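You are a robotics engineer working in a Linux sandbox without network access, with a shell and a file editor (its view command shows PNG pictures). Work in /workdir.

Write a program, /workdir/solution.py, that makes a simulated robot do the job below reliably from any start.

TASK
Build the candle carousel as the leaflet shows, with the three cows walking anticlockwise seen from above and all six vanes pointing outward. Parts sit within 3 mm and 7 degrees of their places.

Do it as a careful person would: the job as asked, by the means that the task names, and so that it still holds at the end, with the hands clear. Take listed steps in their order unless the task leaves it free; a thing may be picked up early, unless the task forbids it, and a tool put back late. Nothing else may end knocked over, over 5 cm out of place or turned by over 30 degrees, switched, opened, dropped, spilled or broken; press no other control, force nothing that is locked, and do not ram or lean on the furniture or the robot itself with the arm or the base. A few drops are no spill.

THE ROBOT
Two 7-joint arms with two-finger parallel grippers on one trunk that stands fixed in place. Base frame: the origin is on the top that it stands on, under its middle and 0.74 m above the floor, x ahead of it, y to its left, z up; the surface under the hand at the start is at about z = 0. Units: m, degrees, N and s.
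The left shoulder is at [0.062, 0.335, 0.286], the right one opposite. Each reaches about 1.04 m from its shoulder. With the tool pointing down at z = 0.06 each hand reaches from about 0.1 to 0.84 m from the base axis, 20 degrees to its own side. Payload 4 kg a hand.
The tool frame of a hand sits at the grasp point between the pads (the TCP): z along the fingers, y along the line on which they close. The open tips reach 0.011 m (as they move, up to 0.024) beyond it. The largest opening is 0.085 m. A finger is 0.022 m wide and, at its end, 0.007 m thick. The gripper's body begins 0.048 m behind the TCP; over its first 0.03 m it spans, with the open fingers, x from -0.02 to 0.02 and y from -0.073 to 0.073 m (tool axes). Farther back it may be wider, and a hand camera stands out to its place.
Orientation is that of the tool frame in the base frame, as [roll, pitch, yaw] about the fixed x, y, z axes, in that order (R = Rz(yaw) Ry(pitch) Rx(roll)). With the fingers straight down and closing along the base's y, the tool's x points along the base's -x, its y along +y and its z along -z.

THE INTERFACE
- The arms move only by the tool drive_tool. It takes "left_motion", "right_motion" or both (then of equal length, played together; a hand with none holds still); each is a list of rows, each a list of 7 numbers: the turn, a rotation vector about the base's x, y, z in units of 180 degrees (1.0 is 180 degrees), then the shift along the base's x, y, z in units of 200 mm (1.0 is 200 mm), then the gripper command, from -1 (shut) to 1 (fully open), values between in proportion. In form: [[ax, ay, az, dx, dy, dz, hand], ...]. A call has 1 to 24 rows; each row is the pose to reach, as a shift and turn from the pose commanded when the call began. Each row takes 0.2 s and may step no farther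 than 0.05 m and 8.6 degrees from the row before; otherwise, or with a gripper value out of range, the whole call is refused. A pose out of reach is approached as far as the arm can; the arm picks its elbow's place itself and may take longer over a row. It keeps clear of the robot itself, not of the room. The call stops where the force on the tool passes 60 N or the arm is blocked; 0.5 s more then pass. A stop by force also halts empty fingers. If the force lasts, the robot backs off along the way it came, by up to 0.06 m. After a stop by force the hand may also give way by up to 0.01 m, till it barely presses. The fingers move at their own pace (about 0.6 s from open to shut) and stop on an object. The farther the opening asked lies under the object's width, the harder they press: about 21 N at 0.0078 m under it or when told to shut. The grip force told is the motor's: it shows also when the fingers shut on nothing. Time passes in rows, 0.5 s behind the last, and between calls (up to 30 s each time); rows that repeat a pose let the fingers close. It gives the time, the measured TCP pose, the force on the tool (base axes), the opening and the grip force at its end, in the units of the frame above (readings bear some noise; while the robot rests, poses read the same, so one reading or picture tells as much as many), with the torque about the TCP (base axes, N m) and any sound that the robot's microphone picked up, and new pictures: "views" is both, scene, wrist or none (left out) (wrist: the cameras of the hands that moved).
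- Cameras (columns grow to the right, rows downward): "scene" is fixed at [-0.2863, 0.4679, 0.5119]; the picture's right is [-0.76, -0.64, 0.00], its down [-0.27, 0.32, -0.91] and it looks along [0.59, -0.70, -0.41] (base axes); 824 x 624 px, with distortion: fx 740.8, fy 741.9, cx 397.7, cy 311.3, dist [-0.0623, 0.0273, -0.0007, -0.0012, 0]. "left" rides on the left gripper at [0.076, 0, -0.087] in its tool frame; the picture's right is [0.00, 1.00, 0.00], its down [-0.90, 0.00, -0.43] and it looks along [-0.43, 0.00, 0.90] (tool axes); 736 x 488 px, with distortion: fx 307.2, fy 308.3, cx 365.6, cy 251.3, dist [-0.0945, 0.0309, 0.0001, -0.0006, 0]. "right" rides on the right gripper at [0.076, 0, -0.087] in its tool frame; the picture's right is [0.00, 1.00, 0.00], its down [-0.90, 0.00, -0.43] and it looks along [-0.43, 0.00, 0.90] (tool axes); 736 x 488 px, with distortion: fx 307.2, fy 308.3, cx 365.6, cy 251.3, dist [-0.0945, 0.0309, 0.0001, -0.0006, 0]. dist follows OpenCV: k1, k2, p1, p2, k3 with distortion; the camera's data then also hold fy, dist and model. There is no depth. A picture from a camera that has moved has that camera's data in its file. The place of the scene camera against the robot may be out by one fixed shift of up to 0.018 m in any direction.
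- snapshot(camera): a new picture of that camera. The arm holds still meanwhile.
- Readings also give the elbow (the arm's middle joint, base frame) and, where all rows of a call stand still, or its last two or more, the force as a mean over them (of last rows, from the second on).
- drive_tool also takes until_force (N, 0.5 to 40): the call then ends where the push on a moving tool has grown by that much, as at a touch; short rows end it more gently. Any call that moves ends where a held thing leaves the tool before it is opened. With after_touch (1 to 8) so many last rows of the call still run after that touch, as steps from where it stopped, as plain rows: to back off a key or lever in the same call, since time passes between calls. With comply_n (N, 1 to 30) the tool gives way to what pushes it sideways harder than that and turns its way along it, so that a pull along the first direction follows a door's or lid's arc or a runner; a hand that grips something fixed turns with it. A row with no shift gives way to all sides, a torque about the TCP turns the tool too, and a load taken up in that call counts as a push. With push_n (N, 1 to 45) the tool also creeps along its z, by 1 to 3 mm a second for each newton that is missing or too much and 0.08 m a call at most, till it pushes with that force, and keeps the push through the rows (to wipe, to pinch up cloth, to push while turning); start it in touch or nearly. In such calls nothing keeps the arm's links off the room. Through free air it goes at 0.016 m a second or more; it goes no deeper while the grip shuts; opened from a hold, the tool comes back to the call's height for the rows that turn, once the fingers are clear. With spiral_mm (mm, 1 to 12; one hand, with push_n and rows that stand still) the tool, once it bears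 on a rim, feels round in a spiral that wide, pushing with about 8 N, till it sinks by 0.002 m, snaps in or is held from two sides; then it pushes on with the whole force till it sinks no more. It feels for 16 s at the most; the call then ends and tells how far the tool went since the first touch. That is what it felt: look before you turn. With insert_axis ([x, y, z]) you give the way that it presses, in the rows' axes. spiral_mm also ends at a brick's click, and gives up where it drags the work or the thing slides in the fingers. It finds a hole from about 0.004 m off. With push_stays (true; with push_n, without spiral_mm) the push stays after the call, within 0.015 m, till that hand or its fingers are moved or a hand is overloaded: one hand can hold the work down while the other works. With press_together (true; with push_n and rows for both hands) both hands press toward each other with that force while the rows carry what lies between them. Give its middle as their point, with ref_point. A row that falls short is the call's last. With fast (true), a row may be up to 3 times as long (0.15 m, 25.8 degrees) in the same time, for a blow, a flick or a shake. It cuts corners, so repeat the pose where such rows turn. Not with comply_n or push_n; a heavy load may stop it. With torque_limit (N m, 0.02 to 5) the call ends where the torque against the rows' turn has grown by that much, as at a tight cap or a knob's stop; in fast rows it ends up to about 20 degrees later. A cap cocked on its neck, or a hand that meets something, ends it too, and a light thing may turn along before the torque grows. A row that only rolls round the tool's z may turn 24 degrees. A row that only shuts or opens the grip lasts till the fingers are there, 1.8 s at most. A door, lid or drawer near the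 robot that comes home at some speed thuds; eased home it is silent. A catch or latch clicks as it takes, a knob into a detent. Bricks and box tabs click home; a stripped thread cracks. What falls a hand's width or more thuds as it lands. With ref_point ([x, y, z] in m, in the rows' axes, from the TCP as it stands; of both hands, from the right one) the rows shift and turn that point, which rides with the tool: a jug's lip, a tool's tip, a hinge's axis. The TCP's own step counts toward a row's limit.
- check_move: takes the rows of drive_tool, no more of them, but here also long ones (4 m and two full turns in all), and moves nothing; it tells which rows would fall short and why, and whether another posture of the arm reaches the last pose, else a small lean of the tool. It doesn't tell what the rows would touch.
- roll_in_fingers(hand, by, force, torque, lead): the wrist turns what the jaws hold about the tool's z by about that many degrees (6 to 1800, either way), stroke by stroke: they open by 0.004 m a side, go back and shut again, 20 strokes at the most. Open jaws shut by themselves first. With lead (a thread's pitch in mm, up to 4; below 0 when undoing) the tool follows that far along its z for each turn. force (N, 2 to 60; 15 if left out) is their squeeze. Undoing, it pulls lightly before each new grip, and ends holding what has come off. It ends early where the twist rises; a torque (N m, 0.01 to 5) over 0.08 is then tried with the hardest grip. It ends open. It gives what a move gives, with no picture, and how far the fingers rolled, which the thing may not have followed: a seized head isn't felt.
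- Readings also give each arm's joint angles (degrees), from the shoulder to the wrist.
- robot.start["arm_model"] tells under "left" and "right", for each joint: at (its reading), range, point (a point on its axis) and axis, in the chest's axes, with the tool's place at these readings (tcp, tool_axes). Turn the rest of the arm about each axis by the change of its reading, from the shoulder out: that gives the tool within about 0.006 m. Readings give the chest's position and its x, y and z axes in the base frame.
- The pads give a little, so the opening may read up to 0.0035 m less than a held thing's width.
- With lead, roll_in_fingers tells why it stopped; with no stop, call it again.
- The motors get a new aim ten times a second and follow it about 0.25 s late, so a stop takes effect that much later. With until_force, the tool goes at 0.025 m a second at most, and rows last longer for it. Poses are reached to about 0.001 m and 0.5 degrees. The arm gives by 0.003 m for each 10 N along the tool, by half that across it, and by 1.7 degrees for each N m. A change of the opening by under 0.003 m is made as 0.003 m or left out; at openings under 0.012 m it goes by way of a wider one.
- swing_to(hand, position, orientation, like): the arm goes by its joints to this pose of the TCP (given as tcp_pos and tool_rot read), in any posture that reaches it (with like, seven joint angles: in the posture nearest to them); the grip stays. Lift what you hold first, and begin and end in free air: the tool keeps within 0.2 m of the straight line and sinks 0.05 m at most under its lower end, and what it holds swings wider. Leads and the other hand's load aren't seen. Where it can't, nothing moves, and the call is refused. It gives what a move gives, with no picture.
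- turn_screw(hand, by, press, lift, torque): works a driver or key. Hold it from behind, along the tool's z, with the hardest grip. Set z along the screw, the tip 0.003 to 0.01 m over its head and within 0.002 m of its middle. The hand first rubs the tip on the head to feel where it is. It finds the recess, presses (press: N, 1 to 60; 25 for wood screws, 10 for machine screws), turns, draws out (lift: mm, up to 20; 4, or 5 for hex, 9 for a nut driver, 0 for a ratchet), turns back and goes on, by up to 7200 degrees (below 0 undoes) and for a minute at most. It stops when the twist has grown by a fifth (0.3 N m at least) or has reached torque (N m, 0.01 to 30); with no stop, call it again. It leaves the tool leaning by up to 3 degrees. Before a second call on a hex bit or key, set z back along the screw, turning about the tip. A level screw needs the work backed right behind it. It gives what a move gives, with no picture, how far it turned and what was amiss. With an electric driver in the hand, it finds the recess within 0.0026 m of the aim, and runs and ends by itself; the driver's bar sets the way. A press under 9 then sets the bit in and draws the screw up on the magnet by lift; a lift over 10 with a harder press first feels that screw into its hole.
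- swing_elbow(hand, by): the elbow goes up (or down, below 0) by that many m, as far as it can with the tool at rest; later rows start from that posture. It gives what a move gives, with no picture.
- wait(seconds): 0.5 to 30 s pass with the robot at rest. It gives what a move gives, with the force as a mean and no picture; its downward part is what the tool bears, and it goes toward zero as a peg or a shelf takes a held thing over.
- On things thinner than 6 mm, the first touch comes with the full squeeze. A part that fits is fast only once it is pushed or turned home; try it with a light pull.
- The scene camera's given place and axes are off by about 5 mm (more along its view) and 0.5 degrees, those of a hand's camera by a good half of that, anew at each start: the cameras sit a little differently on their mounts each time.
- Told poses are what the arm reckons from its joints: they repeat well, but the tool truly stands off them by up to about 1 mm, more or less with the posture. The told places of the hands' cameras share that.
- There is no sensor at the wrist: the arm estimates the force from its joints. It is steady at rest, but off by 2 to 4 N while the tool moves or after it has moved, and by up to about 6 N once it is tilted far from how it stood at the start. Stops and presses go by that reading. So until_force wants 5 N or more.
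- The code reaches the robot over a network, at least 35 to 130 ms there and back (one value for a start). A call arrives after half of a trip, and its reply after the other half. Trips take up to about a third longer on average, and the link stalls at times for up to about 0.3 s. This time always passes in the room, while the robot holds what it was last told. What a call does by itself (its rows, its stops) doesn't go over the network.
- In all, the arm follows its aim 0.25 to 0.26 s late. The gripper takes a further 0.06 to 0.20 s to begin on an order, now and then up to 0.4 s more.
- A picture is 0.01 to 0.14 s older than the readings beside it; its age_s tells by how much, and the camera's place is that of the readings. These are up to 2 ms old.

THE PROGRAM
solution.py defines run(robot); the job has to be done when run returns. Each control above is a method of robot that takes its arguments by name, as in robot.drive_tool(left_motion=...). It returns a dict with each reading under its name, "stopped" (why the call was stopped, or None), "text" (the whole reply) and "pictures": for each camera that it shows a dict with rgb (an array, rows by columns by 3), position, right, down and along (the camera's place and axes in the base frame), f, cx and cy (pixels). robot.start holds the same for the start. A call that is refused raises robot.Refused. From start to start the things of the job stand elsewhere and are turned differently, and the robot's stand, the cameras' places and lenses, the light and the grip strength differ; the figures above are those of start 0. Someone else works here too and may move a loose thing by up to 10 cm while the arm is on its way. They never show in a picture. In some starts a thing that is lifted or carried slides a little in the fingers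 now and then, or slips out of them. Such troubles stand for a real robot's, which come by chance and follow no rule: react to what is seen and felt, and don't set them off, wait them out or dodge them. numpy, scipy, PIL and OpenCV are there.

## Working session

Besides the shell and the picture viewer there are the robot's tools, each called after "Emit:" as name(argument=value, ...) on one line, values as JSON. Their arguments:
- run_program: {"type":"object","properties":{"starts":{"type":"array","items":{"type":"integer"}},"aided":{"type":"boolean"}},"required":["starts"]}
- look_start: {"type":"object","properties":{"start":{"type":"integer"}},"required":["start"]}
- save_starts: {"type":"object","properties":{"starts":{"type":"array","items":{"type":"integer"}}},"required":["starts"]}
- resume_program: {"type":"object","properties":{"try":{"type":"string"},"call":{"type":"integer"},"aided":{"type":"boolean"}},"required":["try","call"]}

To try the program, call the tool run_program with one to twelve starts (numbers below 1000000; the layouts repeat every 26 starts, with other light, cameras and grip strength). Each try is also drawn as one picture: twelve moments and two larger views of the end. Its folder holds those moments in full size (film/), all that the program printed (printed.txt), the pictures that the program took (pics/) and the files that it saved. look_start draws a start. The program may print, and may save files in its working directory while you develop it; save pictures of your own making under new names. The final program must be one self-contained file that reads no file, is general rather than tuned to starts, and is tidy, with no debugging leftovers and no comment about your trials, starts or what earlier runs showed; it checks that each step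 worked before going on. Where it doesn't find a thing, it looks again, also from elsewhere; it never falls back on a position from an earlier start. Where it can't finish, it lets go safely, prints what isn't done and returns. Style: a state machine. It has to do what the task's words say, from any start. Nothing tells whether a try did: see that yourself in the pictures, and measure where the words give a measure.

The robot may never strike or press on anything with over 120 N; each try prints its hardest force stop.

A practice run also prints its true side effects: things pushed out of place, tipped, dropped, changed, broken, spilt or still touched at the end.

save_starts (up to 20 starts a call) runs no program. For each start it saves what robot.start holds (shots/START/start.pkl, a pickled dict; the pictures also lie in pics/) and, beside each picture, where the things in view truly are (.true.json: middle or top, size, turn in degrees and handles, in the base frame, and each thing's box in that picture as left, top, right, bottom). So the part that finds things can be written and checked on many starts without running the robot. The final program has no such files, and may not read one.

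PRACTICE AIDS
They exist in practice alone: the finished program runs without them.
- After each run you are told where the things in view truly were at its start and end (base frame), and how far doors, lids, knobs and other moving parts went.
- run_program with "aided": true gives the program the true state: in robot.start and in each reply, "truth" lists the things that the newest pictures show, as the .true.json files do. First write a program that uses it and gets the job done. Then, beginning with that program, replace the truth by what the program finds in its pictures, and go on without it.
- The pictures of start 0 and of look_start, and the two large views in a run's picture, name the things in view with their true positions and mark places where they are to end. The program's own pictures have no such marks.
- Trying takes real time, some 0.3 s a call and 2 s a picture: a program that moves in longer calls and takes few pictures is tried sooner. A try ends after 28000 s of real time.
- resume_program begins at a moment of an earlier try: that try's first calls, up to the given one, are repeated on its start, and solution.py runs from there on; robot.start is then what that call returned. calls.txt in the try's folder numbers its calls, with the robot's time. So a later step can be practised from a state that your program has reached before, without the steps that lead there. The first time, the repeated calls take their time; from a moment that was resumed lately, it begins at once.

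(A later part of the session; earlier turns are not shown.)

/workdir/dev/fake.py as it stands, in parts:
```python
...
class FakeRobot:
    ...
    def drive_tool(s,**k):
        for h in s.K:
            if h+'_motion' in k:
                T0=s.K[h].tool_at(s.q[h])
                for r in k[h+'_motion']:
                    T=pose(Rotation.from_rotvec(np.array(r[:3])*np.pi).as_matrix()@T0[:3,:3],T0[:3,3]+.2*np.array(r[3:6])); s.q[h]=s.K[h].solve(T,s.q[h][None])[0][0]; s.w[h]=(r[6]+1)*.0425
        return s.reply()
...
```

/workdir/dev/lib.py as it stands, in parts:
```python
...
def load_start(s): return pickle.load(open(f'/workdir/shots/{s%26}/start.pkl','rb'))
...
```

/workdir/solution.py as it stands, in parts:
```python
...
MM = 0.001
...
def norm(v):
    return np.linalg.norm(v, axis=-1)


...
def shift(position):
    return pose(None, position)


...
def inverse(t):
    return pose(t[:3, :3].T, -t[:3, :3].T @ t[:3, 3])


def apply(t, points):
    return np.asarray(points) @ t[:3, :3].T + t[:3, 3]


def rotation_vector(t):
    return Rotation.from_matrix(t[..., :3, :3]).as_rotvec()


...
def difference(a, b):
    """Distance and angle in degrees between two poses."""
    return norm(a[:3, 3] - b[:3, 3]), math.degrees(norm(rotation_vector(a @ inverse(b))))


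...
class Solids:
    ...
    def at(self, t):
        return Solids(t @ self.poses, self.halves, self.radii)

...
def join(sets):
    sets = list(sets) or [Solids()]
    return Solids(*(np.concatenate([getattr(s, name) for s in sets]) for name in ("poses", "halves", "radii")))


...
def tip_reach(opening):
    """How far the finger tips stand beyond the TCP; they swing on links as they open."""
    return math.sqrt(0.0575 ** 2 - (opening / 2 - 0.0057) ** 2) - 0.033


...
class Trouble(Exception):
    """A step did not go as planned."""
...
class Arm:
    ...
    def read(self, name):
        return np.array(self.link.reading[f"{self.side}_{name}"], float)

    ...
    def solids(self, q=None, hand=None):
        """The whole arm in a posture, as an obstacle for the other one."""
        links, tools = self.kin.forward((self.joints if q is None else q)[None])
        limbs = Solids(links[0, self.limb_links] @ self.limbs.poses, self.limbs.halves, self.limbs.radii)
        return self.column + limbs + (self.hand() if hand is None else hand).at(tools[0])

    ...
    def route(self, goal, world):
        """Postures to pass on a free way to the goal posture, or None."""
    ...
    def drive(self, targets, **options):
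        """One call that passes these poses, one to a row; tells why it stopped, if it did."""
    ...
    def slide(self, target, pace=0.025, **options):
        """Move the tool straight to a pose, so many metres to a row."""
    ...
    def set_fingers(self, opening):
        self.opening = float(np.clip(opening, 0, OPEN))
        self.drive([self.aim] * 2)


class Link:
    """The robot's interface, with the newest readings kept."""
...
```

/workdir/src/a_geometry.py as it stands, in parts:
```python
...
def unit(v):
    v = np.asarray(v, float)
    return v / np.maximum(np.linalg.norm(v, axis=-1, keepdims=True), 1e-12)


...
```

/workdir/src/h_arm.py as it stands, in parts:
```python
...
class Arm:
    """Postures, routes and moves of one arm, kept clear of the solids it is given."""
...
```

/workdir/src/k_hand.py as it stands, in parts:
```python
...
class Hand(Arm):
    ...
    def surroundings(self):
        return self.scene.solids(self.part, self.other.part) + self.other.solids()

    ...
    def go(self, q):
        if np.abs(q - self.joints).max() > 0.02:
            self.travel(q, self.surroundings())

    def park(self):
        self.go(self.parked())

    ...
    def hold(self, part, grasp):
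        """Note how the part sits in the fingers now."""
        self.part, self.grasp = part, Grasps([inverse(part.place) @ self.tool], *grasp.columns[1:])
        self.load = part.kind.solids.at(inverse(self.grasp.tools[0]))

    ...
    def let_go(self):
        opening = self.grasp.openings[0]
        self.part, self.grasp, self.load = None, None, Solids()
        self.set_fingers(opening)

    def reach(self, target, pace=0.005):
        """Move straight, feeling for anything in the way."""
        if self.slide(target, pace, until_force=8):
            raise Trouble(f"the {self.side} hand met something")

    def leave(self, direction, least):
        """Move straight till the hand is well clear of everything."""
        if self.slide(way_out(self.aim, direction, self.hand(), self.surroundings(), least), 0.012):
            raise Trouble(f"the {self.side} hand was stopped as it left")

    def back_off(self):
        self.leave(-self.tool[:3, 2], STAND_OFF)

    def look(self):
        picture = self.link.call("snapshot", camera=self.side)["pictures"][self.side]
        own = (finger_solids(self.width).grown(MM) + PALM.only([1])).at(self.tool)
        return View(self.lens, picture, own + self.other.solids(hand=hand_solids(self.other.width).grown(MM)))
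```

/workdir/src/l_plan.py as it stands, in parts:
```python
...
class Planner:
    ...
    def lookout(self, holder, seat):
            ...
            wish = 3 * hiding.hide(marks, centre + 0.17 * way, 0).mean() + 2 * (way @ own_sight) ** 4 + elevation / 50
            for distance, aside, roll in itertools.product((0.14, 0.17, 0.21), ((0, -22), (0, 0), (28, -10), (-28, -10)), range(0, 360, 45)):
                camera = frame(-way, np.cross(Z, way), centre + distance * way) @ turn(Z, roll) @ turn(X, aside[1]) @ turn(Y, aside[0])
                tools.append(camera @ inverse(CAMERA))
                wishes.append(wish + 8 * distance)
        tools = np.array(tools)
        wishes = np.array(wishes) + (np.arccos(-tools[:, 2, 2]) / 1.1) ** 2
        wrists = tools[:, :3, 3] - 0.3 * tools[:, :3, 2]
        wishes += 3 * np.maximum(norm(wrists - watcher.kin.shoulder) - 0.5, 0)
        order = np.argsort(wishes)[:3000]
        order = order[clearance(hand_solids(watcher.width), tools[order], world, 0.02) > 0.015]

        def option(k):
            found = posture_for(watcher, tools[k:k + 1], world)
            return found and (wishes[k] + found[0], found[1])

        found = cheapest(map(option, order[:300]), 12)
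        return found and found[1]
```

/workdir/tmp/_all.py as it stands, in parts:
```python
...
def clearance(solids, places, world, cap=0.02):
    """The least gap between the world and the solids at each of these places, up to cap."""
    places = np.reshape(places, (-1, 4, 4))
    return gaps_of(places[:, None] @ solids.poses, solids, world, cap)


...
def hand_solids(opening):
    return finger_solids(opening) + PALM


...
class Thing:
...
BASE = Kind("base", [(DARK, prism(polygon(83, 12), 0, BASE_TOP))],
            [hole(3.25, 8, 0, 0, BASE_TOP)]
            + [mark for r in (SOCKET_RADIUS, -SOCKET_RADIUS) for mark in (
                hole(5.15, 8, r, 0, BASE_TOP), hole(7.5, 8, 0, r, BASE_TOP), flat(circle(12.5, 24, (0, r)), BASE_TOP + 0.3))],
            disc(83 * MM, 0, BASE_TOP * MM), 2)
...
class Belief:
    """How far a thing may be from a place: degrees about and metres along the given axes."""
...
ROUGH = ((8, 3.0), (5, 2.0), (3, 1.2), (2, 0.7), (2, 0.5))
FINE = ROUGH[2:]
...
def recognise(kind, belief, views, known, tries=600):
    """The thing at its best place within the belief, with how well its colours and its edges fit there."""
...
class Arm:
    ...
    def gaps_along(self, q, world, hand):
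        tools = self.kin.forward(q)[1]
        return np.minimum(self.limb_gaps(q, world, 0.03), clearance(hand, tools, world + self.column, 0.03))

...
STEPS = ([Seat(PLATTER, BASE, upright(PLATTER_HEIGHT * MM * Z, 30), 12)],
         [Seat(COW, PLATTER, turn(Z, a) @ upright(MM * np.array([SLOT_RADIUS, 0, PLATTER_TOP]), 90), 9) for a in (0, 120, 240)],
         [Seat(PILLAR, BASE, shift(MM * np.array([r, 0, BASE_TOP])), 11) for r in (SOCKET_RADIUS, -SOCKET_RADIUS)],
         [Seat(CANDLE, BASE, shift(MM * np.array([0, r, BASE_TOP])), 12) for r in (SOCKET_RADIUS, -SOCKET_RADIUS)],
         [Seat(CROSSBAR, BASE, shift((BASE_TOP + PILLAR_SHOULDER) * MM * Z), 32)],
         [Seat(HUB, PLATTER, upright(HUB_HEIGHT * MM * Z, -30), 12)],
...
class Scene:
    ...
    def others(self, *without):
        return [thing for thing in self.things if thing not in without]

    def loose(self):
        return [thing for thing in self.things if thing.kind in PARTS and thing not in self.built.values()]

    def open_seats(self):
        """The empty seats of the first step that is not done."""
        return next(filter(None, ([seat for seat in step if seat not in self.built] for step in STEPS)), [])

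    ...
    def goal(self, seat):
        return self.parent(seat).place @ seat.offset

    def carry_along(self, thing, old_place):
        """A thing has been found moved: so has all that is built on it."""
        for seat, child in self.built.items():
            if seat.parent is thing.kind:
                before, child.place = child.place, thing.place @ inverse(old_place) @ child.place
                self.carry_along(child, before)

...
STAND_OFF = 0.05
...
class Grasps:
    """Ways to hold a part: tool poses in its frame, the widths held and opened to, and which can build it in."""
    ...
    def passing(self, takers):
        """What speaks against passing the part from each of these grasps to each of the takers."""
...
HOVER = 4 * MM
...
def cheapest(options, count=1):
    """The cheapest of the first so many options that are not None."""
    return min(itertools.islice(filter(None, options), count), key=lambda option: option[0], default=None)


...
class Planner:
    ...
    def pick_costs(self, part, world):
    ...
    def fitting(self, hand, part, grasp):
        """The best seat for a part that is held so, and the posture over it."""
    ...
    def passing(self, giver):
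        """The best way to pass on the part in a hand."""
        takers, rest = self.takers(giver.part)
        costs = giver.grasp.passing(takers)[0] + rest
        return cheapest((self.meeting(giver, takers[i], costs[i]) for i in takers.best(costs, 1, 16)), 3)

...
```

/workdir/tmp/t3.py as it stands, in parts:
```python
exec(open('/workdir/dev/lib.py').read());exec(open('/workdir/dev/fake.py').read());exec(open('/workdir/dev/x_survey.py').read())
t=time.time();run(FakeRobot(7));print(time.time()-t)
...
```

```bash
cd /workdir && cat > dev/t_key.py <<'E'
exec(open('/workdir/dev/lib.py').read())
for s in range(26):
    st=load_start(s);d=pickle.load(open(f'/workdir/tmp/stock{s}.pkl','rb'));d['key']=np.r_[st['left_tcp_pos'],st['right_tcp_pos']]
    pickle.dump(d,open(f'/workdir/tmp/stock{s}.pkl','wb'))
    if s<4: print(d['key'],st['pictures']['left']['f'],st['pictures']['left']['cx'],list(st.keys()) if s==0 else '')
E
python3 dev/t_key.py
cat > src/m_build.py <<'E'


# ------------------------------------------------------------------ the job, as a state machine

MOST_TROUBLES = 30


class Builder:
    """Each state does one step, checks it and returns the next state."""

    def __init__(self, robot):
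        self.link, self.scene = Link(robot), Scene()
        self.hands = left, right = [Hand(self.link, side, self.scene) for side in ("left", "right")]
        left.other, right.other = right, left
        self.planner = Planner(self.scene, self.hands)
        self.plan, self.to_build, self.passes, self.troubles = None, True, 0, 0

    @property
    def holder(self):
        return next((hand for hand in self.hands if hand.part), None)

    def run(self, state):
        while state:
            try:
                state = state()
            except Trouble as trouble:
                print(f"Trouble: {trouble}")
                self.troubles += 1
                state = None

    def choose(self):
        seats = self.scene.open_seats()
        if not seats:
            return None
        parts = [part for part in self.scene.loose() if part.kind is seats[0].kind]
        parts.sort(key=lambda part: self.planner.pick_costs(part, self.scene.solids(part)).min())
        self.plan = cheapest(self.planner.pick(part, True) for part in parts)
        if not self.plan:
            raise Trouble(f"no {seats[0].kind.name} can be reached")
        return self.pick

    def pick(self):
        _, hand, part, grasp, posture = self.plan
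        hand.other.park()
        hand.go(posture)
        tool = part.place @ grasp.tools[0]
        hand.opening = grasp.openings[0]
        hand.drive([hand.aim] * 2)
        hand.reach(tool @ shift(-STAND_OFF * Z))
        self.sight(part, Belief(part.place, 3, 1.5 * MM, shift(part.middle)), [hand.look()])
        hand.reach(part.place @ grasp.tools[0])
        hand.shut(grasp)
        hand.hold(part, grasp)
        hand.leave(Z, 0.03)
        self.passes = 0
        return self.examine

    def sight(self, thing, belief, views):
        found = recognise(thing.kind, belief, views, self.scene.others(thing))
        if not found or found.support < 0.4 or found.cover < 0:
            raise Trouble(f"the {thing.kind.name} is not where it was expected")
        thing.place = found.place

    def examine(self):
        hand = self.holder
        part = hand.part
        pads = hand.tool @ shift((tip_reach(hand.width) - 5 * MM) * Z)
        self.sight(part, Belief(part.place, (2, 8, 2), (2 * MM, 0.5 * MM, 2 * MM), pads), [hand.look()])
        hand.hold(part, hand.grasp)
        self.plan = self.planner.fitting(hand, part, hand.grasp)
        if self.plan:
            return self.insert
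        self.plan = self.planner.passing(hand)
        if not self.plan:
            raise Trouble(f"the {part.kind.name} cannot be passed on")
        return self.pass_on

    def pass_on(self):
        giver, (_, grasp, giving, taking) = self.holder, self.plan
        taker, part = giver.other, giver.part
        if giver.route(giving, giver.surroundings()) is None:
            taker.park()
        giver.go(giving)
        taker.go(taking)
        taker.set_fingers(grasp.openings[0])
        taker.reach(part.place @ grasp.tools[0] @ shift(-0.03 * Z))
        views = [taker.look(), giver.look()]
        fit([part], [Belief(part.place, 4, 2 * MM, shift(part.middle))], views, self.scene.others(part), ROUGH, views[1:])
        taker.reach(part.place @ grasp.tools[0])
        taker.shut(grasp)
        taker.hold(part, grasp)
        giver.let_go()
        giver.back_off()
        self.passes += 1
        return self.examine

    def measure(self, hand, seat, stages):
        """Fit the held part and the one that is to carry it to the pictures of both hands."""
        part, parent = hand.part, self.scene.parent(seat)
        views = [hand.look(), hand.other.look()]
        before = parent.place
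        beliefs = [Belief(part.place, 3, 1.5 * MM, shift(part.middle)),
                   Belief(parent.place, (0.2, 0.2, 1) if parent.kind is BASE else (1, 1, 5), MM)]
        support = fit([part, parent], beliefs, views, self.scene.others(part, parent), stages, views[1:])
        self.scene.carry_along(parent, before)
        hand.hold(part, hand.grasp)
        return support

    def insert(self):
        hand, (_, seat, same, grasp, posture) = self.holder, self.plan
        part = hand.part
        hand.grasp = grasp
        hand.other.park()
        hand.go(posture)
        lookout = self.planner.lookout(hand, seat)
        hand.other.go(lookout)
        hand.other.set_fingers(0)

        def tool_at(height):
            return shift(height * Z) @ self.scene.goal(seat) @ same @ hand.grasp.tools[0]

        hand.reach(tool_at(seat.depth + 2 * HOVER))
        self.measure(hand, seat, ROUGH)
        for _ in range(2):
            hand.settle(tool_at(seat.depth + HOVER))
            self.measure(hand, seat, FINE)
        hand.settle(tool_at(seat.depth + MM))
        self.press(hand, seat, tool_at)
        hand.let_go()
        hand.back_off()
        self.scene.built[seat] = part
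        return self.choose


def run(robot):
    builder = Builder(robot)
    builder.run(builder.survey)
E
python3 - <<'E'
p='/workdir/src/k_hand.py';s=open(p).read()
s=s.replace('''    def leave(self, direction, least):''','''    def settle(self, target):
        """Move to a pose near by, and make up for what the readings show to be missing."""
        for _ in range(4):
            distance, angle = difference(self.tool, target)
            if distance < 0.12 * MM and angle < 0.15:
                break
            self.slide(target @ inverse(self.tool) @ self.aim, 2 * MM)

    def leave(self, direction, least):''')
open(p,'w').write(s)
E
cat > dev/x_dev.py <<'E'
# development hooks: logging, stored surveys, saved states
import base64,pickle,time,zlib
np.set_printoptions(precision=2,suppress=True,linewidth=200)
KINDS={k.name:k for k in list(globals().values()) if isinstance(k,Kind)}
SEATS=[s for st in STEPS for s in st]
_log=open('log.txt','w');_t0=time.time();_B=[None];_n=[0]
def LOG(*a):
    print(f"[{_n[0]} {_B[0].link.reading['clock']:.0f}s {time.time()-_t0:.0f}r]",*a,file=_log,flush=True)
_call=Link.call
def call(self,name,**k):
    r=_call(self,name,**k);_n[0]+=1
    if name=='snapshot':
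        h=[h for h in _B[0].hands if h.side==k['camera']][0]
        pickle.dump(dict(side=h.side,reading={k:v for k,v in self.reading.items() if k not in('pictures','text')},state=state_of(_B[0]),picture=r['pictures'][h.side]),open(f'snap{_n[0]:04d}.pkl','wb'))
    if r.get('stopped'): LOG('  STOPPED',name,r['stopped'])
    return r
Link.call=call
def rel(a,b):
    t=inverse(b)@a;return f'{t[:3,3]*1e3} mm {np.degrees(rotation_vector(t))} deg'
_sight=Builder.sight
def sight(self,thing,belief,views):
    p=thing.place;f=recognise(thing.kind,belief,views,self.scene.others(thing));LOG('  sight',thing.kind.name,*((rel(f.place,p),f'sup {f.support:.2f} cov {f.cover:.2f}') if f else ()))
    if not f or f.support<.25: raise Trouble('not seen')
    thing.place=f.place
Builder.sight=sight
_measure=Builder.measure
def measure(self,hand,seat,stages):
    p,q=hand.part.place,self.scene.parent(seat).place;s=_measure(self,hand,seat,stages)
    LOG('  measure: part',rel(hand.part.place,p),'parent',rel(self.scene.parent(seat).place,q),np.array(s),'| off goal',rel(hand.part.place,self.scene.goal(seat)@self.plan.same));return s
Builder.measure=measure
def state_of(b):
    sc=b.scene;ix=sc.things.index
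    return dict(wall=sc.wall,things=[(t.kind.name,t.place) for t in sc.things],built={SEATS.index(s):ix(t) for s,t in sc.built.items()},
      lens=[h.lens.offset for h in b.hands],tones=[h.lens.table_tone for h in b.hands],
      hands=[dict(part=ix(h.part) if h.part else None,grasp=h.grasp.columns if h.grasp else None,opening=h.opening,aim=h.aim) for h in b.hands])
def restore(b,d):
    sc=b.scene;sc.wall=d['wall'];sc.things=[Thing(KINDS[n],T) for n,T in d['things']];sc.built={SEATS[i]:sc.things[j] for i,j in d.get('built',{}).items()}
    for h,o,t in zip(b.hands,d['lens'],d['tones']): h.lens.offset,h.lens.table_tone=o,t
    for h,x in zip(b.hands,d.get('hands',())):
        h.opening,h.aim=x['opening'],x['aim']
        if x['part'] is not None: h.part,h.grasp=sc.things[x['part']],Grasps(*x['grasp']);h.load=h.part.kind.solids.at(inverse(h.grasp.tools[0]))
def describe(p):
    if p is None: return ''
    g=p.grasp;s=f'cost {p.cost:.2f} w{g.widths[0]*1e3:.0f} o{g.openings[0]*1e3:.0f} z{g.tools[0][:3,2]} x{g.tools[0][:3,0]} tip{apply(g.tools[0],tip_reach(g.widths[0])*Z)*1e3}'
    if isinstance(p,Pick): s=f'{p.hand.side} {p.part.kind.name} at {p.part.middle*1e3} up{p.part.place[2,:3]} '+s
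    if isinstance(p,Fitting): s=f'seat {SEATS.index(p.seat)} '+s
    return s
def wrap(name):
    f=getattr(Builder,name)
    def g(self):
        LOG(name.upper(),describe(self.plan) if name in('pick','pass_on','insert') else '')
        if name in('choose','examine','survey','recover','finish'):
            pickle.dump(dict(state_of(self),name=name,n=_n[0],reading={k:v for k,v in self.link.reading.items() if k not in('pictures','text')}),open(f'state{_n[0]:04d}.pkl','wb'))
        try: return f(self)
        except Trouble as t: LOG('TROUBLE',t);raise
    setattr(Builder,name,g)
for _s in ('survey','choose','pick','examine','pass_on','insert','check','lay_down','recover','finish','give_up'):
    if hasattr(Builder,_s): wrap(_s)
def press(self,hand,seat,tool_at):
    f0=hand.read('wrist_force')
    for k in range(60):
        hand.slide(shift(-1.5*MM*Z)@hand.aim)
        g=self.scene.goal(seat)@self.plan.same;f=hand.read('wrist_force')-f0
        LOG('   step',rel(hand.part.place,g),'lag',(hand.tool[:3,3]-hand.aim[:3,3])*1e3,'F',f)
        if abs(f[2])>9: break
    self.measure(hand,seat,FINE)
    hand.slide(shift(2*MM*Z)@hand.aim)
Builder.press=press
def run(robot):
    if RESUME:
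        st=dict(RESUME['reading']);st.update(robot.start);st['pictures']={s:dict(RESUME['lenses'][s],rgb=np.zeros((488,736,3),'u1')) for s in('left','right')}
        class R:
            start=st;Refused=robot.Refused
            def __getattr__(s,n): return getattr(robot,n)
        b=_B[0]=Builder(R());restore(b,RESUME);_n[0]=RESUME['n'];state=getattr(b,RESUME['name'])
    else:
        b=_B[0]=Builder(robot);key=np.r_[robot.start['left_tcp_pos'],robot.start['right_tcp_pos']]
        d=min(STOCK,key=lambda d:norm(d['key']-key),default=None)
        if d and norm(d['key']-key)<.002: restore(b,d);state=b.choose
        else: state=b.survey
    b.run(state);LOG('END',len(b.scene.built));print('built',len(b.scene.built),'troubles',b.troubles,'calls',_n[0],f'real {time.time()-_t0:.0f}')
E
cat > dev/build.py <<'E'
# build.py            -> final program
# build.py dev [stock] [resume=path] [extra files]
import glob,sys,pickle,base64,zlib
src=''.join(open(f).read() for f in sorted(glob.glob('/workdir/src/*.py')))
args=sys.argv[1:]
if args[:1]==['dev']:
    stock=[pickle.load(open(f'/workdir/tmp/stock{s}.pkl','rb')) for s in range(26)] if 'stock' in args else []
    resume=None
    for a in args:
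        if a.startswith('resume='):
            resume=pickle.load(open(a[7:],'rb'));p=pickle.load(open('/workdir/shots/0/start.pkl','rb'))['pictures']
            resume['lenses']={s:{k:v for k,v in p[s].items() if k!='rgb'} for s in('left','right')}
    src+='\n\nimport base64,pickle,zlib\nSTOCK,RESUME=pickle.loads(zlib.decompress(base64.b64decode(%r)))\n'%base64.b64encode(zlib.compress(pickle.dumps((stock,resume))))
    src+=open('/workdir/dev/x_dev.py').read()
for f in args:
    if f.endswith('.py'): src+='\n\n'+open(f).read()
open('/workdir/solution.py','w').write(src); compile(src,'solution.py','exec')
E
cat > dev/t_fake.py <<'E'
# plan-only rehearsal with the kinematic robot: vision and contact are stubbed
import os,sys
os.makedirs('/workdir/tmp/fake',exist_ok=True);os.chdir('/workdir/tmp/fake')
exec(open('/workdir/dev/lib.py').read());exec(open('/workdir/dev/fake.py').read())
STOCK=[pickle.load(open(f'/workdir/tmp/stock{s}.pkl','rb')) for s in range(26)];RESUME=None
exec(open('/workdir/dev/x_dev.py').read());_log=sys.stdout
Hand.look=lambda s:None
Builder.sight=lambda *a:None
Builder.measure=lambda *a:None
fit=lambda *a:[1]
def shut(s,g): s.set_fingers(0);s.link.robot.w[s.side]=g.widths[0];s.link.reading[s.side+'_gripper_width']=g.widths[0]
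Hand.shut=shut
Builder.press=lambda s,hand,seat,tool_at:hand.slide(tool_at(0))
for s in map(int,sys.argv[1:]): print('=====',s);run(FakeRobot(s))
E
python3 - <<'E'
p='/workdir/dev/fake.py';s=open(p).read()
s=s.replace("s.w[h]=(r[6]+1)*.0425","s.w[h]=(r[6]+1)*.0425 if r[6]>-1 else s.w[h]")
open(p,'w').write(s)
E
OPENBLAS_NUM_THREADS=1 timeout 550 python3 dev/t_fake.py 0 2>&1 | cut -c1-220
```

```text
[ 0.5401  0.0581  0.3092  0.5083 -0.3676  0.2494] 307.2 365.6 ['stopped', 'text', 'clock', 'left_tcp_pos', 'left_tool_rot', 'left_wrist_force', 'left_torque', 'left_gripper_width', 'left_finger_force', 'left_joint angles', 'left_elbow', 'right_tcp_pos', 'right_tool_rot', 'right_wrist_force', 'right_torque', 'right_gripper_width', 'right_finger_force', 'right_joint angles', 'right_elbow', 'chest position', 'chest axes', 'pictures', 'arm_model']
[ 0.457   0.0506  0.254   0.5201 -0.3501  0.2396] 307.2 365.6 
[ 0.4554  0.0608  0.2539  0.481  -0.3642  0.3213] 307.2 365.6 
[ 0.3752 -0.0294  0.2533  0.2605 -0.3792  0.3087] 307.2 365.6 
===== 0
[0 0s 0r] CHOOSE 
[0 0s 1r] PICK left platter at [295.7  172.35  91.37] up[-0.18 -0.    0.98] cost 0.64 w8 o22 z[ 0.  0. -1.] x[-1.  0.  0.] tip[  0.   0. 100.]
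[9 0s 1r] EXAMINE 
[9 0s 1r] INSERT seat 0 cost 0.29 w8 o22 z[ 0.  0. -1.] x[-1. -0. -0.] tip[ -0.   0. 100.]
[21 0s 3r] CHOOSE 
[21 0s 5r] PICK right cow at [ 391.17 -397.57   20.21] up[-0.   -0.02  1.  ] cost 3.70 w12 o18 z[-0.5   0.   -0.87] x[ 0.87  0.   -0.5 ] tip[-1.17  0.   14.9 ]
[31 0s 5r] EXAMINE 
[31 0s 5r] INSERT seat 1 cost 1.47 w12 o18 z[-0.5  -0.   -0.87] x[ 0.87  0.   -0.5 ] tip[-1.17  0.   14.9 ]
[33 0s 7r] TROUBLE the left arm has no free way
Trouble: the left arm has no free way
[33 0s 7r] END 1
built 1 troubles 1 calls 33 real 7
```

```bash
cd /workdir && cat > tmp/dbg.py <<'E'
import sys;sys.argv=['x']
exec(open('/workdir/dev/t_fake.py').read())
_r=Arm.route
def route(s,goal,world):
    t=time.time();p=_r(s,goal,world)
    print('route',s.side,np.degrees(s.joints).round(),np.degrees(goal).round(),s.gaps_along(np.array([s.joints,goal]),world,s.hand())*1e3,p and len(p),round(time.time()-t,2),s.kin.tool_at(goal)[:3,3]*1e3,s.kin.tool_at(goal)[:3,2])
    return p
Arm.route=route
run(FakeRobot(0))
print(np.degrees(_B[0].hands[0].kin.limits))
E
OPENBLAS_NUM_THREADS=1 python3 tmp/dbg.py | cut -c1-250
```

```text
[0 0s 0r] CHOOSE 
[0 0s 1r] PICK left platter at [295.7  172.35  91.37] up[-0.18 -0.    0.98] cost 0.64 w8 o22 z[ 0.  0. -1.] x[-1.  0.  0.] tip[  0.   0. 100.]
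route right [  36.   32.   65.   91.  -30.   76. -146.] [   4.  -18.    0.   80.    0.  100. -143.] [-0.57 14.65] 3 0.52 [ 302.4  -311.68  539.28] [ 0.31  0.02 -0.95]
route left [ 19.  36. -21.  58.  12.  88. 143.] [ 20.   8.   0. 120. -11.  57. 123.] [30. 30.] 1 0.01 [310.41 186.44 203.  ] [-0.13 -0.12 -0.98]
[9 0s 1r] EXAMINE 
[9 0s 1r] INSERT seat 0 cost 0.29 w8 o22 z[ 0.  0. -1.] x[-1. -0. -0.] tip[ -0.   0. 100.]
route left [ 21.  10.  -0. 122. -12.  53. 122.] [ 61.  31.   0.  90.   0.  59. 121.] [23.5 20. ] 2 0.05 [291.95 -96.3  178.62] [ 0.  0. -1.]
route right [   4.  -18.    0.   80.    0.  100. -143.] [  7.  45. -21.  94.  -7.  70. -37.] [14.65 30.  ] 3 0.2 [ 359.71 -114.39  108.4 ] [-0.55  0.15 -0.82]
[21 0s 3r] CHOOSE 
[21 0s 5r] PICK right cow at [ 391.17 -397.57   20.21] up[-0.   -0.02  1.  ] cost 3.70 w12 o18 z[-0.5   0.   -0.87] x[ 0.87  0.   -0.5 ] tip[-1.17  0.   14.9 ]
route left [ 61.  29.   0.  87.   0.  64. 121.] [-25.  -5.   0.  95.   0.  90. 121.] [19.52 30.  ] 1 0.01 [312.15 446.14 395.52] [ 0.  0. -1.]
route right [  7.  45. -21.  94.  -7.  70. -37.] [ 3. 42.  0. 90. 12. 75. 17.] [30.   -3.88] 3 0.04 [ 435.62 -374.11  114.76] [-0.45 -0.23 -0.86]
[31 0s 5r] EXAMINE 
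[31 0s 5r] INSERT seat 1 cost 1.47 w12 o18 z[-0.5  -0.   -0.87] x[ 0.87  0.   -0.5 ] tip[-1.17  0.   14.9 ]
route right [ 1. 42.  1. 99. 14. 67. 16.] [56. 31.  0. 92. 15. 83. 26.] [ 3.22 21.3 ] 2 0.11 [323.48 -86.5  206.82] [-0.02 -0.5  -0.87]
route left [-25.  -5.   0.  95.   0.  90. 121.] [ 85.  70.  65.  61. -42.  85. 112.] [30.  16.6] None 1.16 [ 393.68 -135.88   70.32] [ 0.1   0.3  -0.95]
[33 0s 9r] TROUBLE the left arm has no free way
Trouble: the left arm has no free way
[33 0s 9r] END 1
built 1 troubles 1 calls 33 real 9
[[-175.  175.]
 [-126.  126.]
 [-175.  175.]
 [   2.  145.]
 [-175.  175.]
 [-117.  117.]
 [-175.  175.]]
```

```bash
cd /workdir && python3 - <<'E'
p='/workdir/src/l_plan.py';s=open(p).read()
s=s.replace('''        wishes += 3 * np.maximum(norm(wrists - watcher.kin.shoulder) - 0.5, 0)
''','''        own_side = (wrists - centre) @ unit(watcher.kin.shoulder - holder.kin.shoulder)
        wishes += 3 * np.maximum(norm(wrists - watcher.kin.shoulder) - 0.5, 0) + 5 * np.maximum(0.12 - own_side, 0)
''')
s=s.replace('''        found = cheapest(map(option, order[:300]), 12)
        return found and found[1]
''','''        options = sorted(itertools.islice(filter(None, map(option, order[:400])), 16), key=lambda found: found[0])
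        return next((q for _, q in options[:4] + options[4::3] if watcher.route(q, watcher.surroundings())), None)
''')
s=s.replace("clearance(hand_solids(watcher.width), tools[order]","clearance(watcher.hand(), tools[order]")
open(p,'w').write(s)
p='/workdir/src/m_build.py';s=open(p).read()
s=s.replace('''        hand.go(posture)
        tool = part.place @ grasp.tools[0]
        hand.opening = grasp.openings[0]
        hand.drive([hand.aim] * 2)
''','''        hand.set_fingers(grasp.openings[0])
        hand.go(posture)
        tool = part.place @ grasp.tools[0]
''')
s=s.replace('''        lookout = self.planner.lookout(hand, seat)
        hand.other.go(lookout)
        hand.other.set_fingers(0)
''','''        hand.other.set_fingers(0.02)
        hand.other.go(self.planner.lookout(hand, seat))
''')
s=s.replace('''        taker.go(taking)
        taker.set_fingers(grasp.openings[0])
''','''        taker.set_fingers(grasp.openings[0])
        taker.go(taking)
''')
open(p,'w').write(s)
E
OPENBLAS_NUM_THREADS=1 timeout 550 python3 dev/t_fake.py 0 2 2>&1 | cut -c1-200
```

```text
===== 0
[0 0s 0r] CHOOSE 
[0 0s 1r] PICK left platter at [295.7  172.35  91.37] up[-0.18 -0.    0.98] cost 0.64 w8 o22 z[ 0.  0. -1.] x[-1.  0.  0.] tip[  0.   0. 100.]
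[9 0s 1r] EXAMINE 
[9 0s 1r] INSERT seat 0 cost 0.29 w8 o22 z[ 0.  0. -1.] x[-1. -0. -0.] tip[ -0.   0. 100.]
[22 0s 4r] CHOOSE 
[22 0s 6r] PICK right cow at [ 391.17 -397.57   20.21] up[-0.   -0.02  1.  ] cost 3.75 w12 o18 z[-0.5   0.   -0.87] x[ 0.87  0.   -0.5 ] tip[-1.17  0.   14.9 ]
[32 0s 6r] EXAMINE 
[32 0s 6r] INSERT seat 1 cost 1.48 w12 o18 z[-0.5  -0.   -0.87] x[ 0.87 -0.   -0.5 ] tip[-1.17  0.   14.9 ]
[45 0s 9r] CHOOSE 
[45 0s 11r] PICK left cow at [352.73  16.5    6.75] up[ 0.01 -1.   -0.02] cost 5.97 w35 o49 z[0.   0.97 0.26] x[ 0.   -0.26  0.97] tip[-3.3  -0.12 -5.88]
[58 0s 11r] EXAMINE 
[58 0s 12r] PASS_ON cost 3.77 w42 o56 z[ 0.    0.26 -0.97] x[0.   0.97 0.26] tip[ 2.35  1.55 16.3 ]
[69 0s 13r] EXAMINE 
[69 0s 13r] INSERT seat 2 cost 0.48 w42 o56 z[-0.    0.26 -0.97] x[0.   0.97 0.26] tip[ 2.35  1.55 16.3 ]
[80 0s 15r] CHOOSE 
[80 0s 15r] TROUBLE no cow can be reached
Trouble: no cow can be reached
[80 0s 15r] END 3
built 3 troubles 1 calls 80 real 15
===== 2
[80 0s 15r] CHOOSE 
[80 0s 15r] PICK left platter at [319.74 218.84  85.87] up[ 0. -0.  1.] cost 0.62 w8 o22 z[ 0.  0. -1.] x[-1.  0.  0.] tip[  0.   0. 100.]
[89 0s 16r] EXAMINE 
[89 0s 16r] INSERT seat 0 cost 0.29 w8 o22 z[ 0.  0. -1.] x[-1. -0. -0.] tip[  0.05   0.06 100.  ]
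[103 0s 19r] CHOOSE 
[103 0s 20r] PICK left cow at [138.43 -78.53  19.34] up[0.   0.01 1.  ] cost 0.73 w42 o56 z[ 0.    0.26 -0.97] x[0.   0.97 0.26] tip[ 2.35  1.55 16.3 ]
[114 0s 20r] EXAMINE 
[114 0s 21r] INSERT seat 1 cost 0.42 w42 o56 z[-0.    0.26 -0.97] x[-0.    0.97  0.26] tip[ 2.38  1.56 16.3 ]
[128 0s 25r] CHOOSE 
[128 0s 26r] PICK left cow at [ 246.33 -184.3    19.17] up[ 0.01 -0.01  1.  ] cost 0.99 w42 o56 z[ 0.    0.26 -0.97] x[0.   0.97 0.26] tip[ 2.35  1.55 16.3 ]
[142 0s 26r] EXAMINE 
[142 0s 26r] INSERT seat 2 cost 0.46 w42 o56 z[-0.    0.26 -0.97] x[-0.    0.97  0.26] tip[ 2.41  1.51 16.31]
[156 0s 29r] CHOOSE 
[156 0s 31r] PICK left cow at [112.17 -10.29  19.38] up[ 0.02 -0.01  1.  ] cost 3.10 w12 o26 z[-0.71  0.   -0.71] x[ 0.71  0.   -0.71] tip[-6.12  0.   17.88]
[166 0s 31r] EXAMINE 
[166 0s 31r] INSERT seat 3 cost 1.59 w12 o26 z[-0.71 -0.   -0.71] x[ 0.71  0.   -0.71] tip[-6.14  0.02 17.88]
[180 0s 34r] CHOOSE 
[180 0s 36r] PICK right pillar at [ 412.71 -253.8    81.28] up[ 0. -0.  1.] cost 0.58 w18 o32 z[ 0.  0. -1.] x[-0.5  -0.87  0.  ] tip[ 0.  0. 95.]
[189 0s 36r] EXAMINE 
[189 0s 36r] INSERT seat 4 cost 0.25 w18 o32 z[ 0.  0. -1.] x[-0.5  -0.87 -0.  ] tip[ 0.05  0.08 95.  ]
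[199 0s 38r] CHOOSE 
[199 0s 39r] PICK right pillar at [ 425.14 -308.6    81.22] up[ 0. -0.  1.] cost 0.57 w18 o32 z[ 0.  0. -1.] x[-0.71 -0.71  0.  ] tip[ 0.  0. 95.]
[207 0s 39r] EXAMINE 
[207 0s 39r] INSERT seat 5 cost 0.34 w18 o32 z[ 0.  0. -1.] x[-0.71 -0.71 -0.  ] tip[ 0.06  0.09 95.  ]
[220 0s 42r] CHOOSE 
[220 0s 44r] PICK right candle at [ 333.8  -342.78   45.69] up[ 0.   -0.01  1.  ] cost 0.90 w14 o28 z[ 0.  0. -1.] x[-0.71 -0.71  0.  ] tip[ 0.  0. 26.]
[233 0s 45r] EXAMINE 
[233 0s 45r] INSERT seat 7 cost 0.27 w14 o28 z[ 0.  0. -1.] x[-0.71 -0.71 -0.  ] tip[ 0.07  0.07 26.  ]
[244 0s 48r] CHOOSE 
[244 0s 49r] PICK left candle at [ 273.93 -343.11   43.26] up[0.   0.03 1.  ] cost 0.91 w14 o28 z[ 0.13 -0.22 -0.97] x[-0.48  0.84 -0.26] tip[ 1.55 -2.69 26.41]
[255 0s 49r] EXAMINE 
[255 0s 50r] INSERT seat 6 cost 0.38 w14 o28 z[ 0.13 -0.22 -0.97] x[-0.48  0.84 -0.26] tip[ 1.61 -2.62 26.4 ]
[267 0s 53r] CHOOSE 
[267 0s 53r] PICK right crossbar at [330.9  111.07   5.64] up[0. 0. 1.] cost 2.00 w24 o38 z[ 0.  0. -1.] x[1. 0. 0.] tip[40.   0.   5.5]
[278 0s 53r] EXAMINE 
[278 0s 53r] INSERT seat 8 cost 0.25 w24 o38 z[-0.  0. -1.] x[ 1.  0. -0.] tip[40.05  0.04  5.5 ]
[288 0s 55r] CHOOSE 
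[288 0s 57r] PICK right hub at [176.62  19.74  11.91] up[-0.01 -0.01  1.  ] cost 0.43 w54 o68 z[ 0.  0. -1.] x[-0.87  0.5   0.  ] tip[-0.   0.  14.5]
[296 0s 57r] EXAMINE 
[296 0s 57r] INSERT seat 9 cost 0.26 w54 o68 z[ 0. -0. -1.] x[-0.87  0.5  -0.  ] tip[-0.02  0.03 14.5 ]
[306 0s 59r] CHOOSE 
[306 0s 61r] PICK right vane at [419.89  60.11  29.24] up[ 0. -0.  1.] cost 1.13 w10 o24 z[ 0.  0. -1.] x[-1.  0.  0.] tip[8.   0.   5.75]
[314 0s 61r] EXAMINE 
[314 0s 61r] INSERT seat 10 cost 0.43 w10 o24 z[ 0. -0. -1.] x[-1. -0. -0.] tip[7.95 0.05 5.75]
[324 0s 63r] CHOOSE 
[324 0s 65r] PICK right vane at [327.79  93.31  19.24] up[ 0.15 -0.96  0.22] cost 6.15 w2 o16 z[0.26 0.85 0.45] x[-0.97  0.23  0.12] tip[53.45 -5.12  7.48]
[332 0s 65r] EXAMINE 
[332 0s 69r] PASS_ON cost 4.00 w10 o24 z[-0.26  0.   -0.97] x[ 0.97  0.   -0.26] tip[7.87 0.   5.77]
[341 0s 69r] EXAMINE 
[341 0s 69r] INSERT seat 14 cost 0.68 w10 o24 z[-0.26 -0.   -0.97] x[ 0.97  0.   -0.26] tip[7.85 0.05 5.82]
[358 0s 72r] CHOOSE 
[358 0s 74r] PICK right vane at [ 112.55 -137.8     9.24] up[ 0.09 -0.96  0.26] cost 6.04 w2 o16 z[-0.    0.88  0.47] x[-1. -0. -0.] tip[55.   -5.3   7.38]
[361 0s 75r] TROUBLE the right arm has no free way
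Trouble: the right arm has no free way
[361 0s 75r] END 12
built 12 troubles 1 calls 361 real 75
```

```bash
cd /workdir && python3 dev/build.py dev stock; wc -c solution.py
```

```text
189916 solution.py
```

Emit:
run_program(starts=[2,0])

```text
start 2: the program ran to its end; ended at 159 s after 108 calls; force stops 0; side effects: none; picture: runs/009_start2/film.png
truly, at the start (base frame, m): carousel base middle [0.298, -0.084, 0.009], turned -90.0 degrees; carousel platter middle [0.32, 0.219, 0.079], turned -78.0 degrees; wooden cow middle [0.112, -0.01, 0.02], turned -64.0 degrees; wooden cow middle [0.246, -0.184, 0.02], turned 108.0 degrees; wooden cow middle [0.139, -0.078, 0.02], turned 38.0 degrees; carousel pillar middle [0.412, -0.253, 0.082], turned -77.0 degrees; carousel candle middle [0.274, -0.343, 0.045], turned -91.0 degrees; carousel pillar middle [0.425, -0.308, 0.082], turned -77.0 degrees; carousel candle middle [0.334, -0.344, 0.045], turned -91.0 degrees; carousel crossbar middle [0.331, 0.111, 0.006], turned -91.0 degrees; carousel hub middle [0.177, 0.02, 0.013], turned -90.0 degrees; carousel vane middle [0.137, 0.09, 0.01], turned -49.0 degrees; carousel vane middle [0.42, 0.06, 0.029], turned -22.0 degrees; carousel vane middle [0.472, 0.202, 0.01], turned -84.0 degrees; carousel vane middle [0.187, -0.076, 0.009], turned -95.0 degrees; carousel vane middle [0.113, -0.137, 0.01], turned 144.0 degrees
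truly, at the end (base frame, m): carousel base middle [0.298, -0.084, 0.009], turned -90.0 degrees; carousel platter middle [0.298, -0.083, 0.087], turned -90.0 degrees; wooden cow middle [0.112, -0.01, 0.02], turned -64.0 degrees; wooden cow middle [0.246, -0.184, 0.02], turned 108.0 degrees; wooden cow middle [0.312, -0.056, 0.044], turned 150.0 degrees; carousel pillar middle [0.412, -0.253, 0.082], turned -77.0 degrees; carousel candle middle [0.274, -0.343, 0.045], turned -91.0 degrees; carousel candle middle [0.334, -0.344, 0.045], turned -91.0 degrees; carousel crossbar middle [0.331, 0.111, 0.006], turned -91.0 degrees; carousel hub middle [0.177, 0.02, 0.013], turned -90.0 degrees; carousel vane middle [0.137, 0.09, 0.01], turned -49.0 degrees; carousel vane middle [0.42, 0.06, 0.029], turned -22.0 degrees; carousel vane middle [0.472, 0.202, 0.01], turned -84.0 degrees; carousel vane middle [0.187, -0.076, 0.009], turned -95.0 degrees; carousel vane middle [0.113, -0.137, 0.01], turned 144.0 degrees; carousel vane middle [0.328, 0.093, 0.02], turned -59.0 degrees
Trouble: the right arm was stopped on its way
built 2 troubles 1 calls 108 real 172

start 0: the program ran to its end; ended at 186 s after 124 calls; force stops 0; side effects: mill cow is still touched; picture: runs/009_start0/film.png
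truly, at the start (base frame, m): carousel base middle [0.292, -0.096, 0.009], turned -92.0 degrees; carousel platter middle [0.295, 0.171, 0.084], turned -106.0 degrees; wooden cow middle [0.391, -0.397, 0.02], turned 27.0 degrees; wooden cow middle [0.168, -0.295, 0.016], turned -176.0 degrees; wooden cow middle [0.353, 0.017, 0.007], turned -49.0 degrees; carousel pillar middle [0.41, -0.244, 0.082], turned -90.0 degrees; carousel candle middle [0.233, -0.302, 0.045], turned -90.0 degrees; carousel pillar middle [0.41, -0.3, 0.082], turned -90.0 degrees; carousel candle middle [0.293, -0.301, 0.045], turned -90.0 degrees; carousel crossbar middle [0.338, 0.145, 0.006], turned -80.0 degrees; carousel hub middle [0.106, -0.077, 0.013], turned -100.0 degrees; carousel vane middle [0.444, 0.142, 0.029], turned 0.0 degrees; carousel vane middle [0.426, 0.218, 0.01], turned -169.0 degrees; carousel vane middle [0.439, -0.034, 0.029], turned -169.0 degrees; carousel vane middle [0.183, -0.119, 0.01], turned 76.0 degrees; carousel vane middle [0.444, -0.11, 0.029], turned 0.0 degrees
truly, at the end (base frame, m): carousel base middle [0.292, -0.096, 0.009], turned -92.0 degrees; carousel platter middle [0.292, -0.096, 0.087], turned -152.0 degrees; wooden cow middle [0.323, -0.096, 0.044], turned 87.0 degrees; wooden cow middle [0.168, -0.295, 0.016], turned -176.0 degrees; wooden cow middle [0.354, 0.016, 0.237], turned -48.0 degrees; carousel pillar middle [0.41, -0.244, 0.082], turned -90.0 degrees; carousel candle middle [0.233, -0.302, 0.045], turned -90.0 degrees; carousel pillar middle [0.41, -0.3, 0.082], turned -90.0 degrees; carousel candle middle [0.293, -0.301, 0.045], turned -90.0 degrees; carousel crossbar middle [0.338, 0.145, 0.006], turned -80.0 degrees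; carousel hub middle [0.106, -0.077, 0.013], turned -100.0 degrees; carousel vane middle [0.444, 0.142, 0.029], turned 0.0 degrees; carousel vane middle [0.426, 0.218, 0.01], turned -169.0 degrees; carousel vane middle [0.439, -0.034, 0.029], turned -169.0 degrees; carousel vane middle [0.183, -0.119, 0.01], turned 76.0 degrees; carousel vane middle [0.444, -0.11, 0.029], turned 0.0 degrees
Trouble: swing_to was refused: it found no way there; nothing moved
built 2 troubles 1 calls 123 real 202
```

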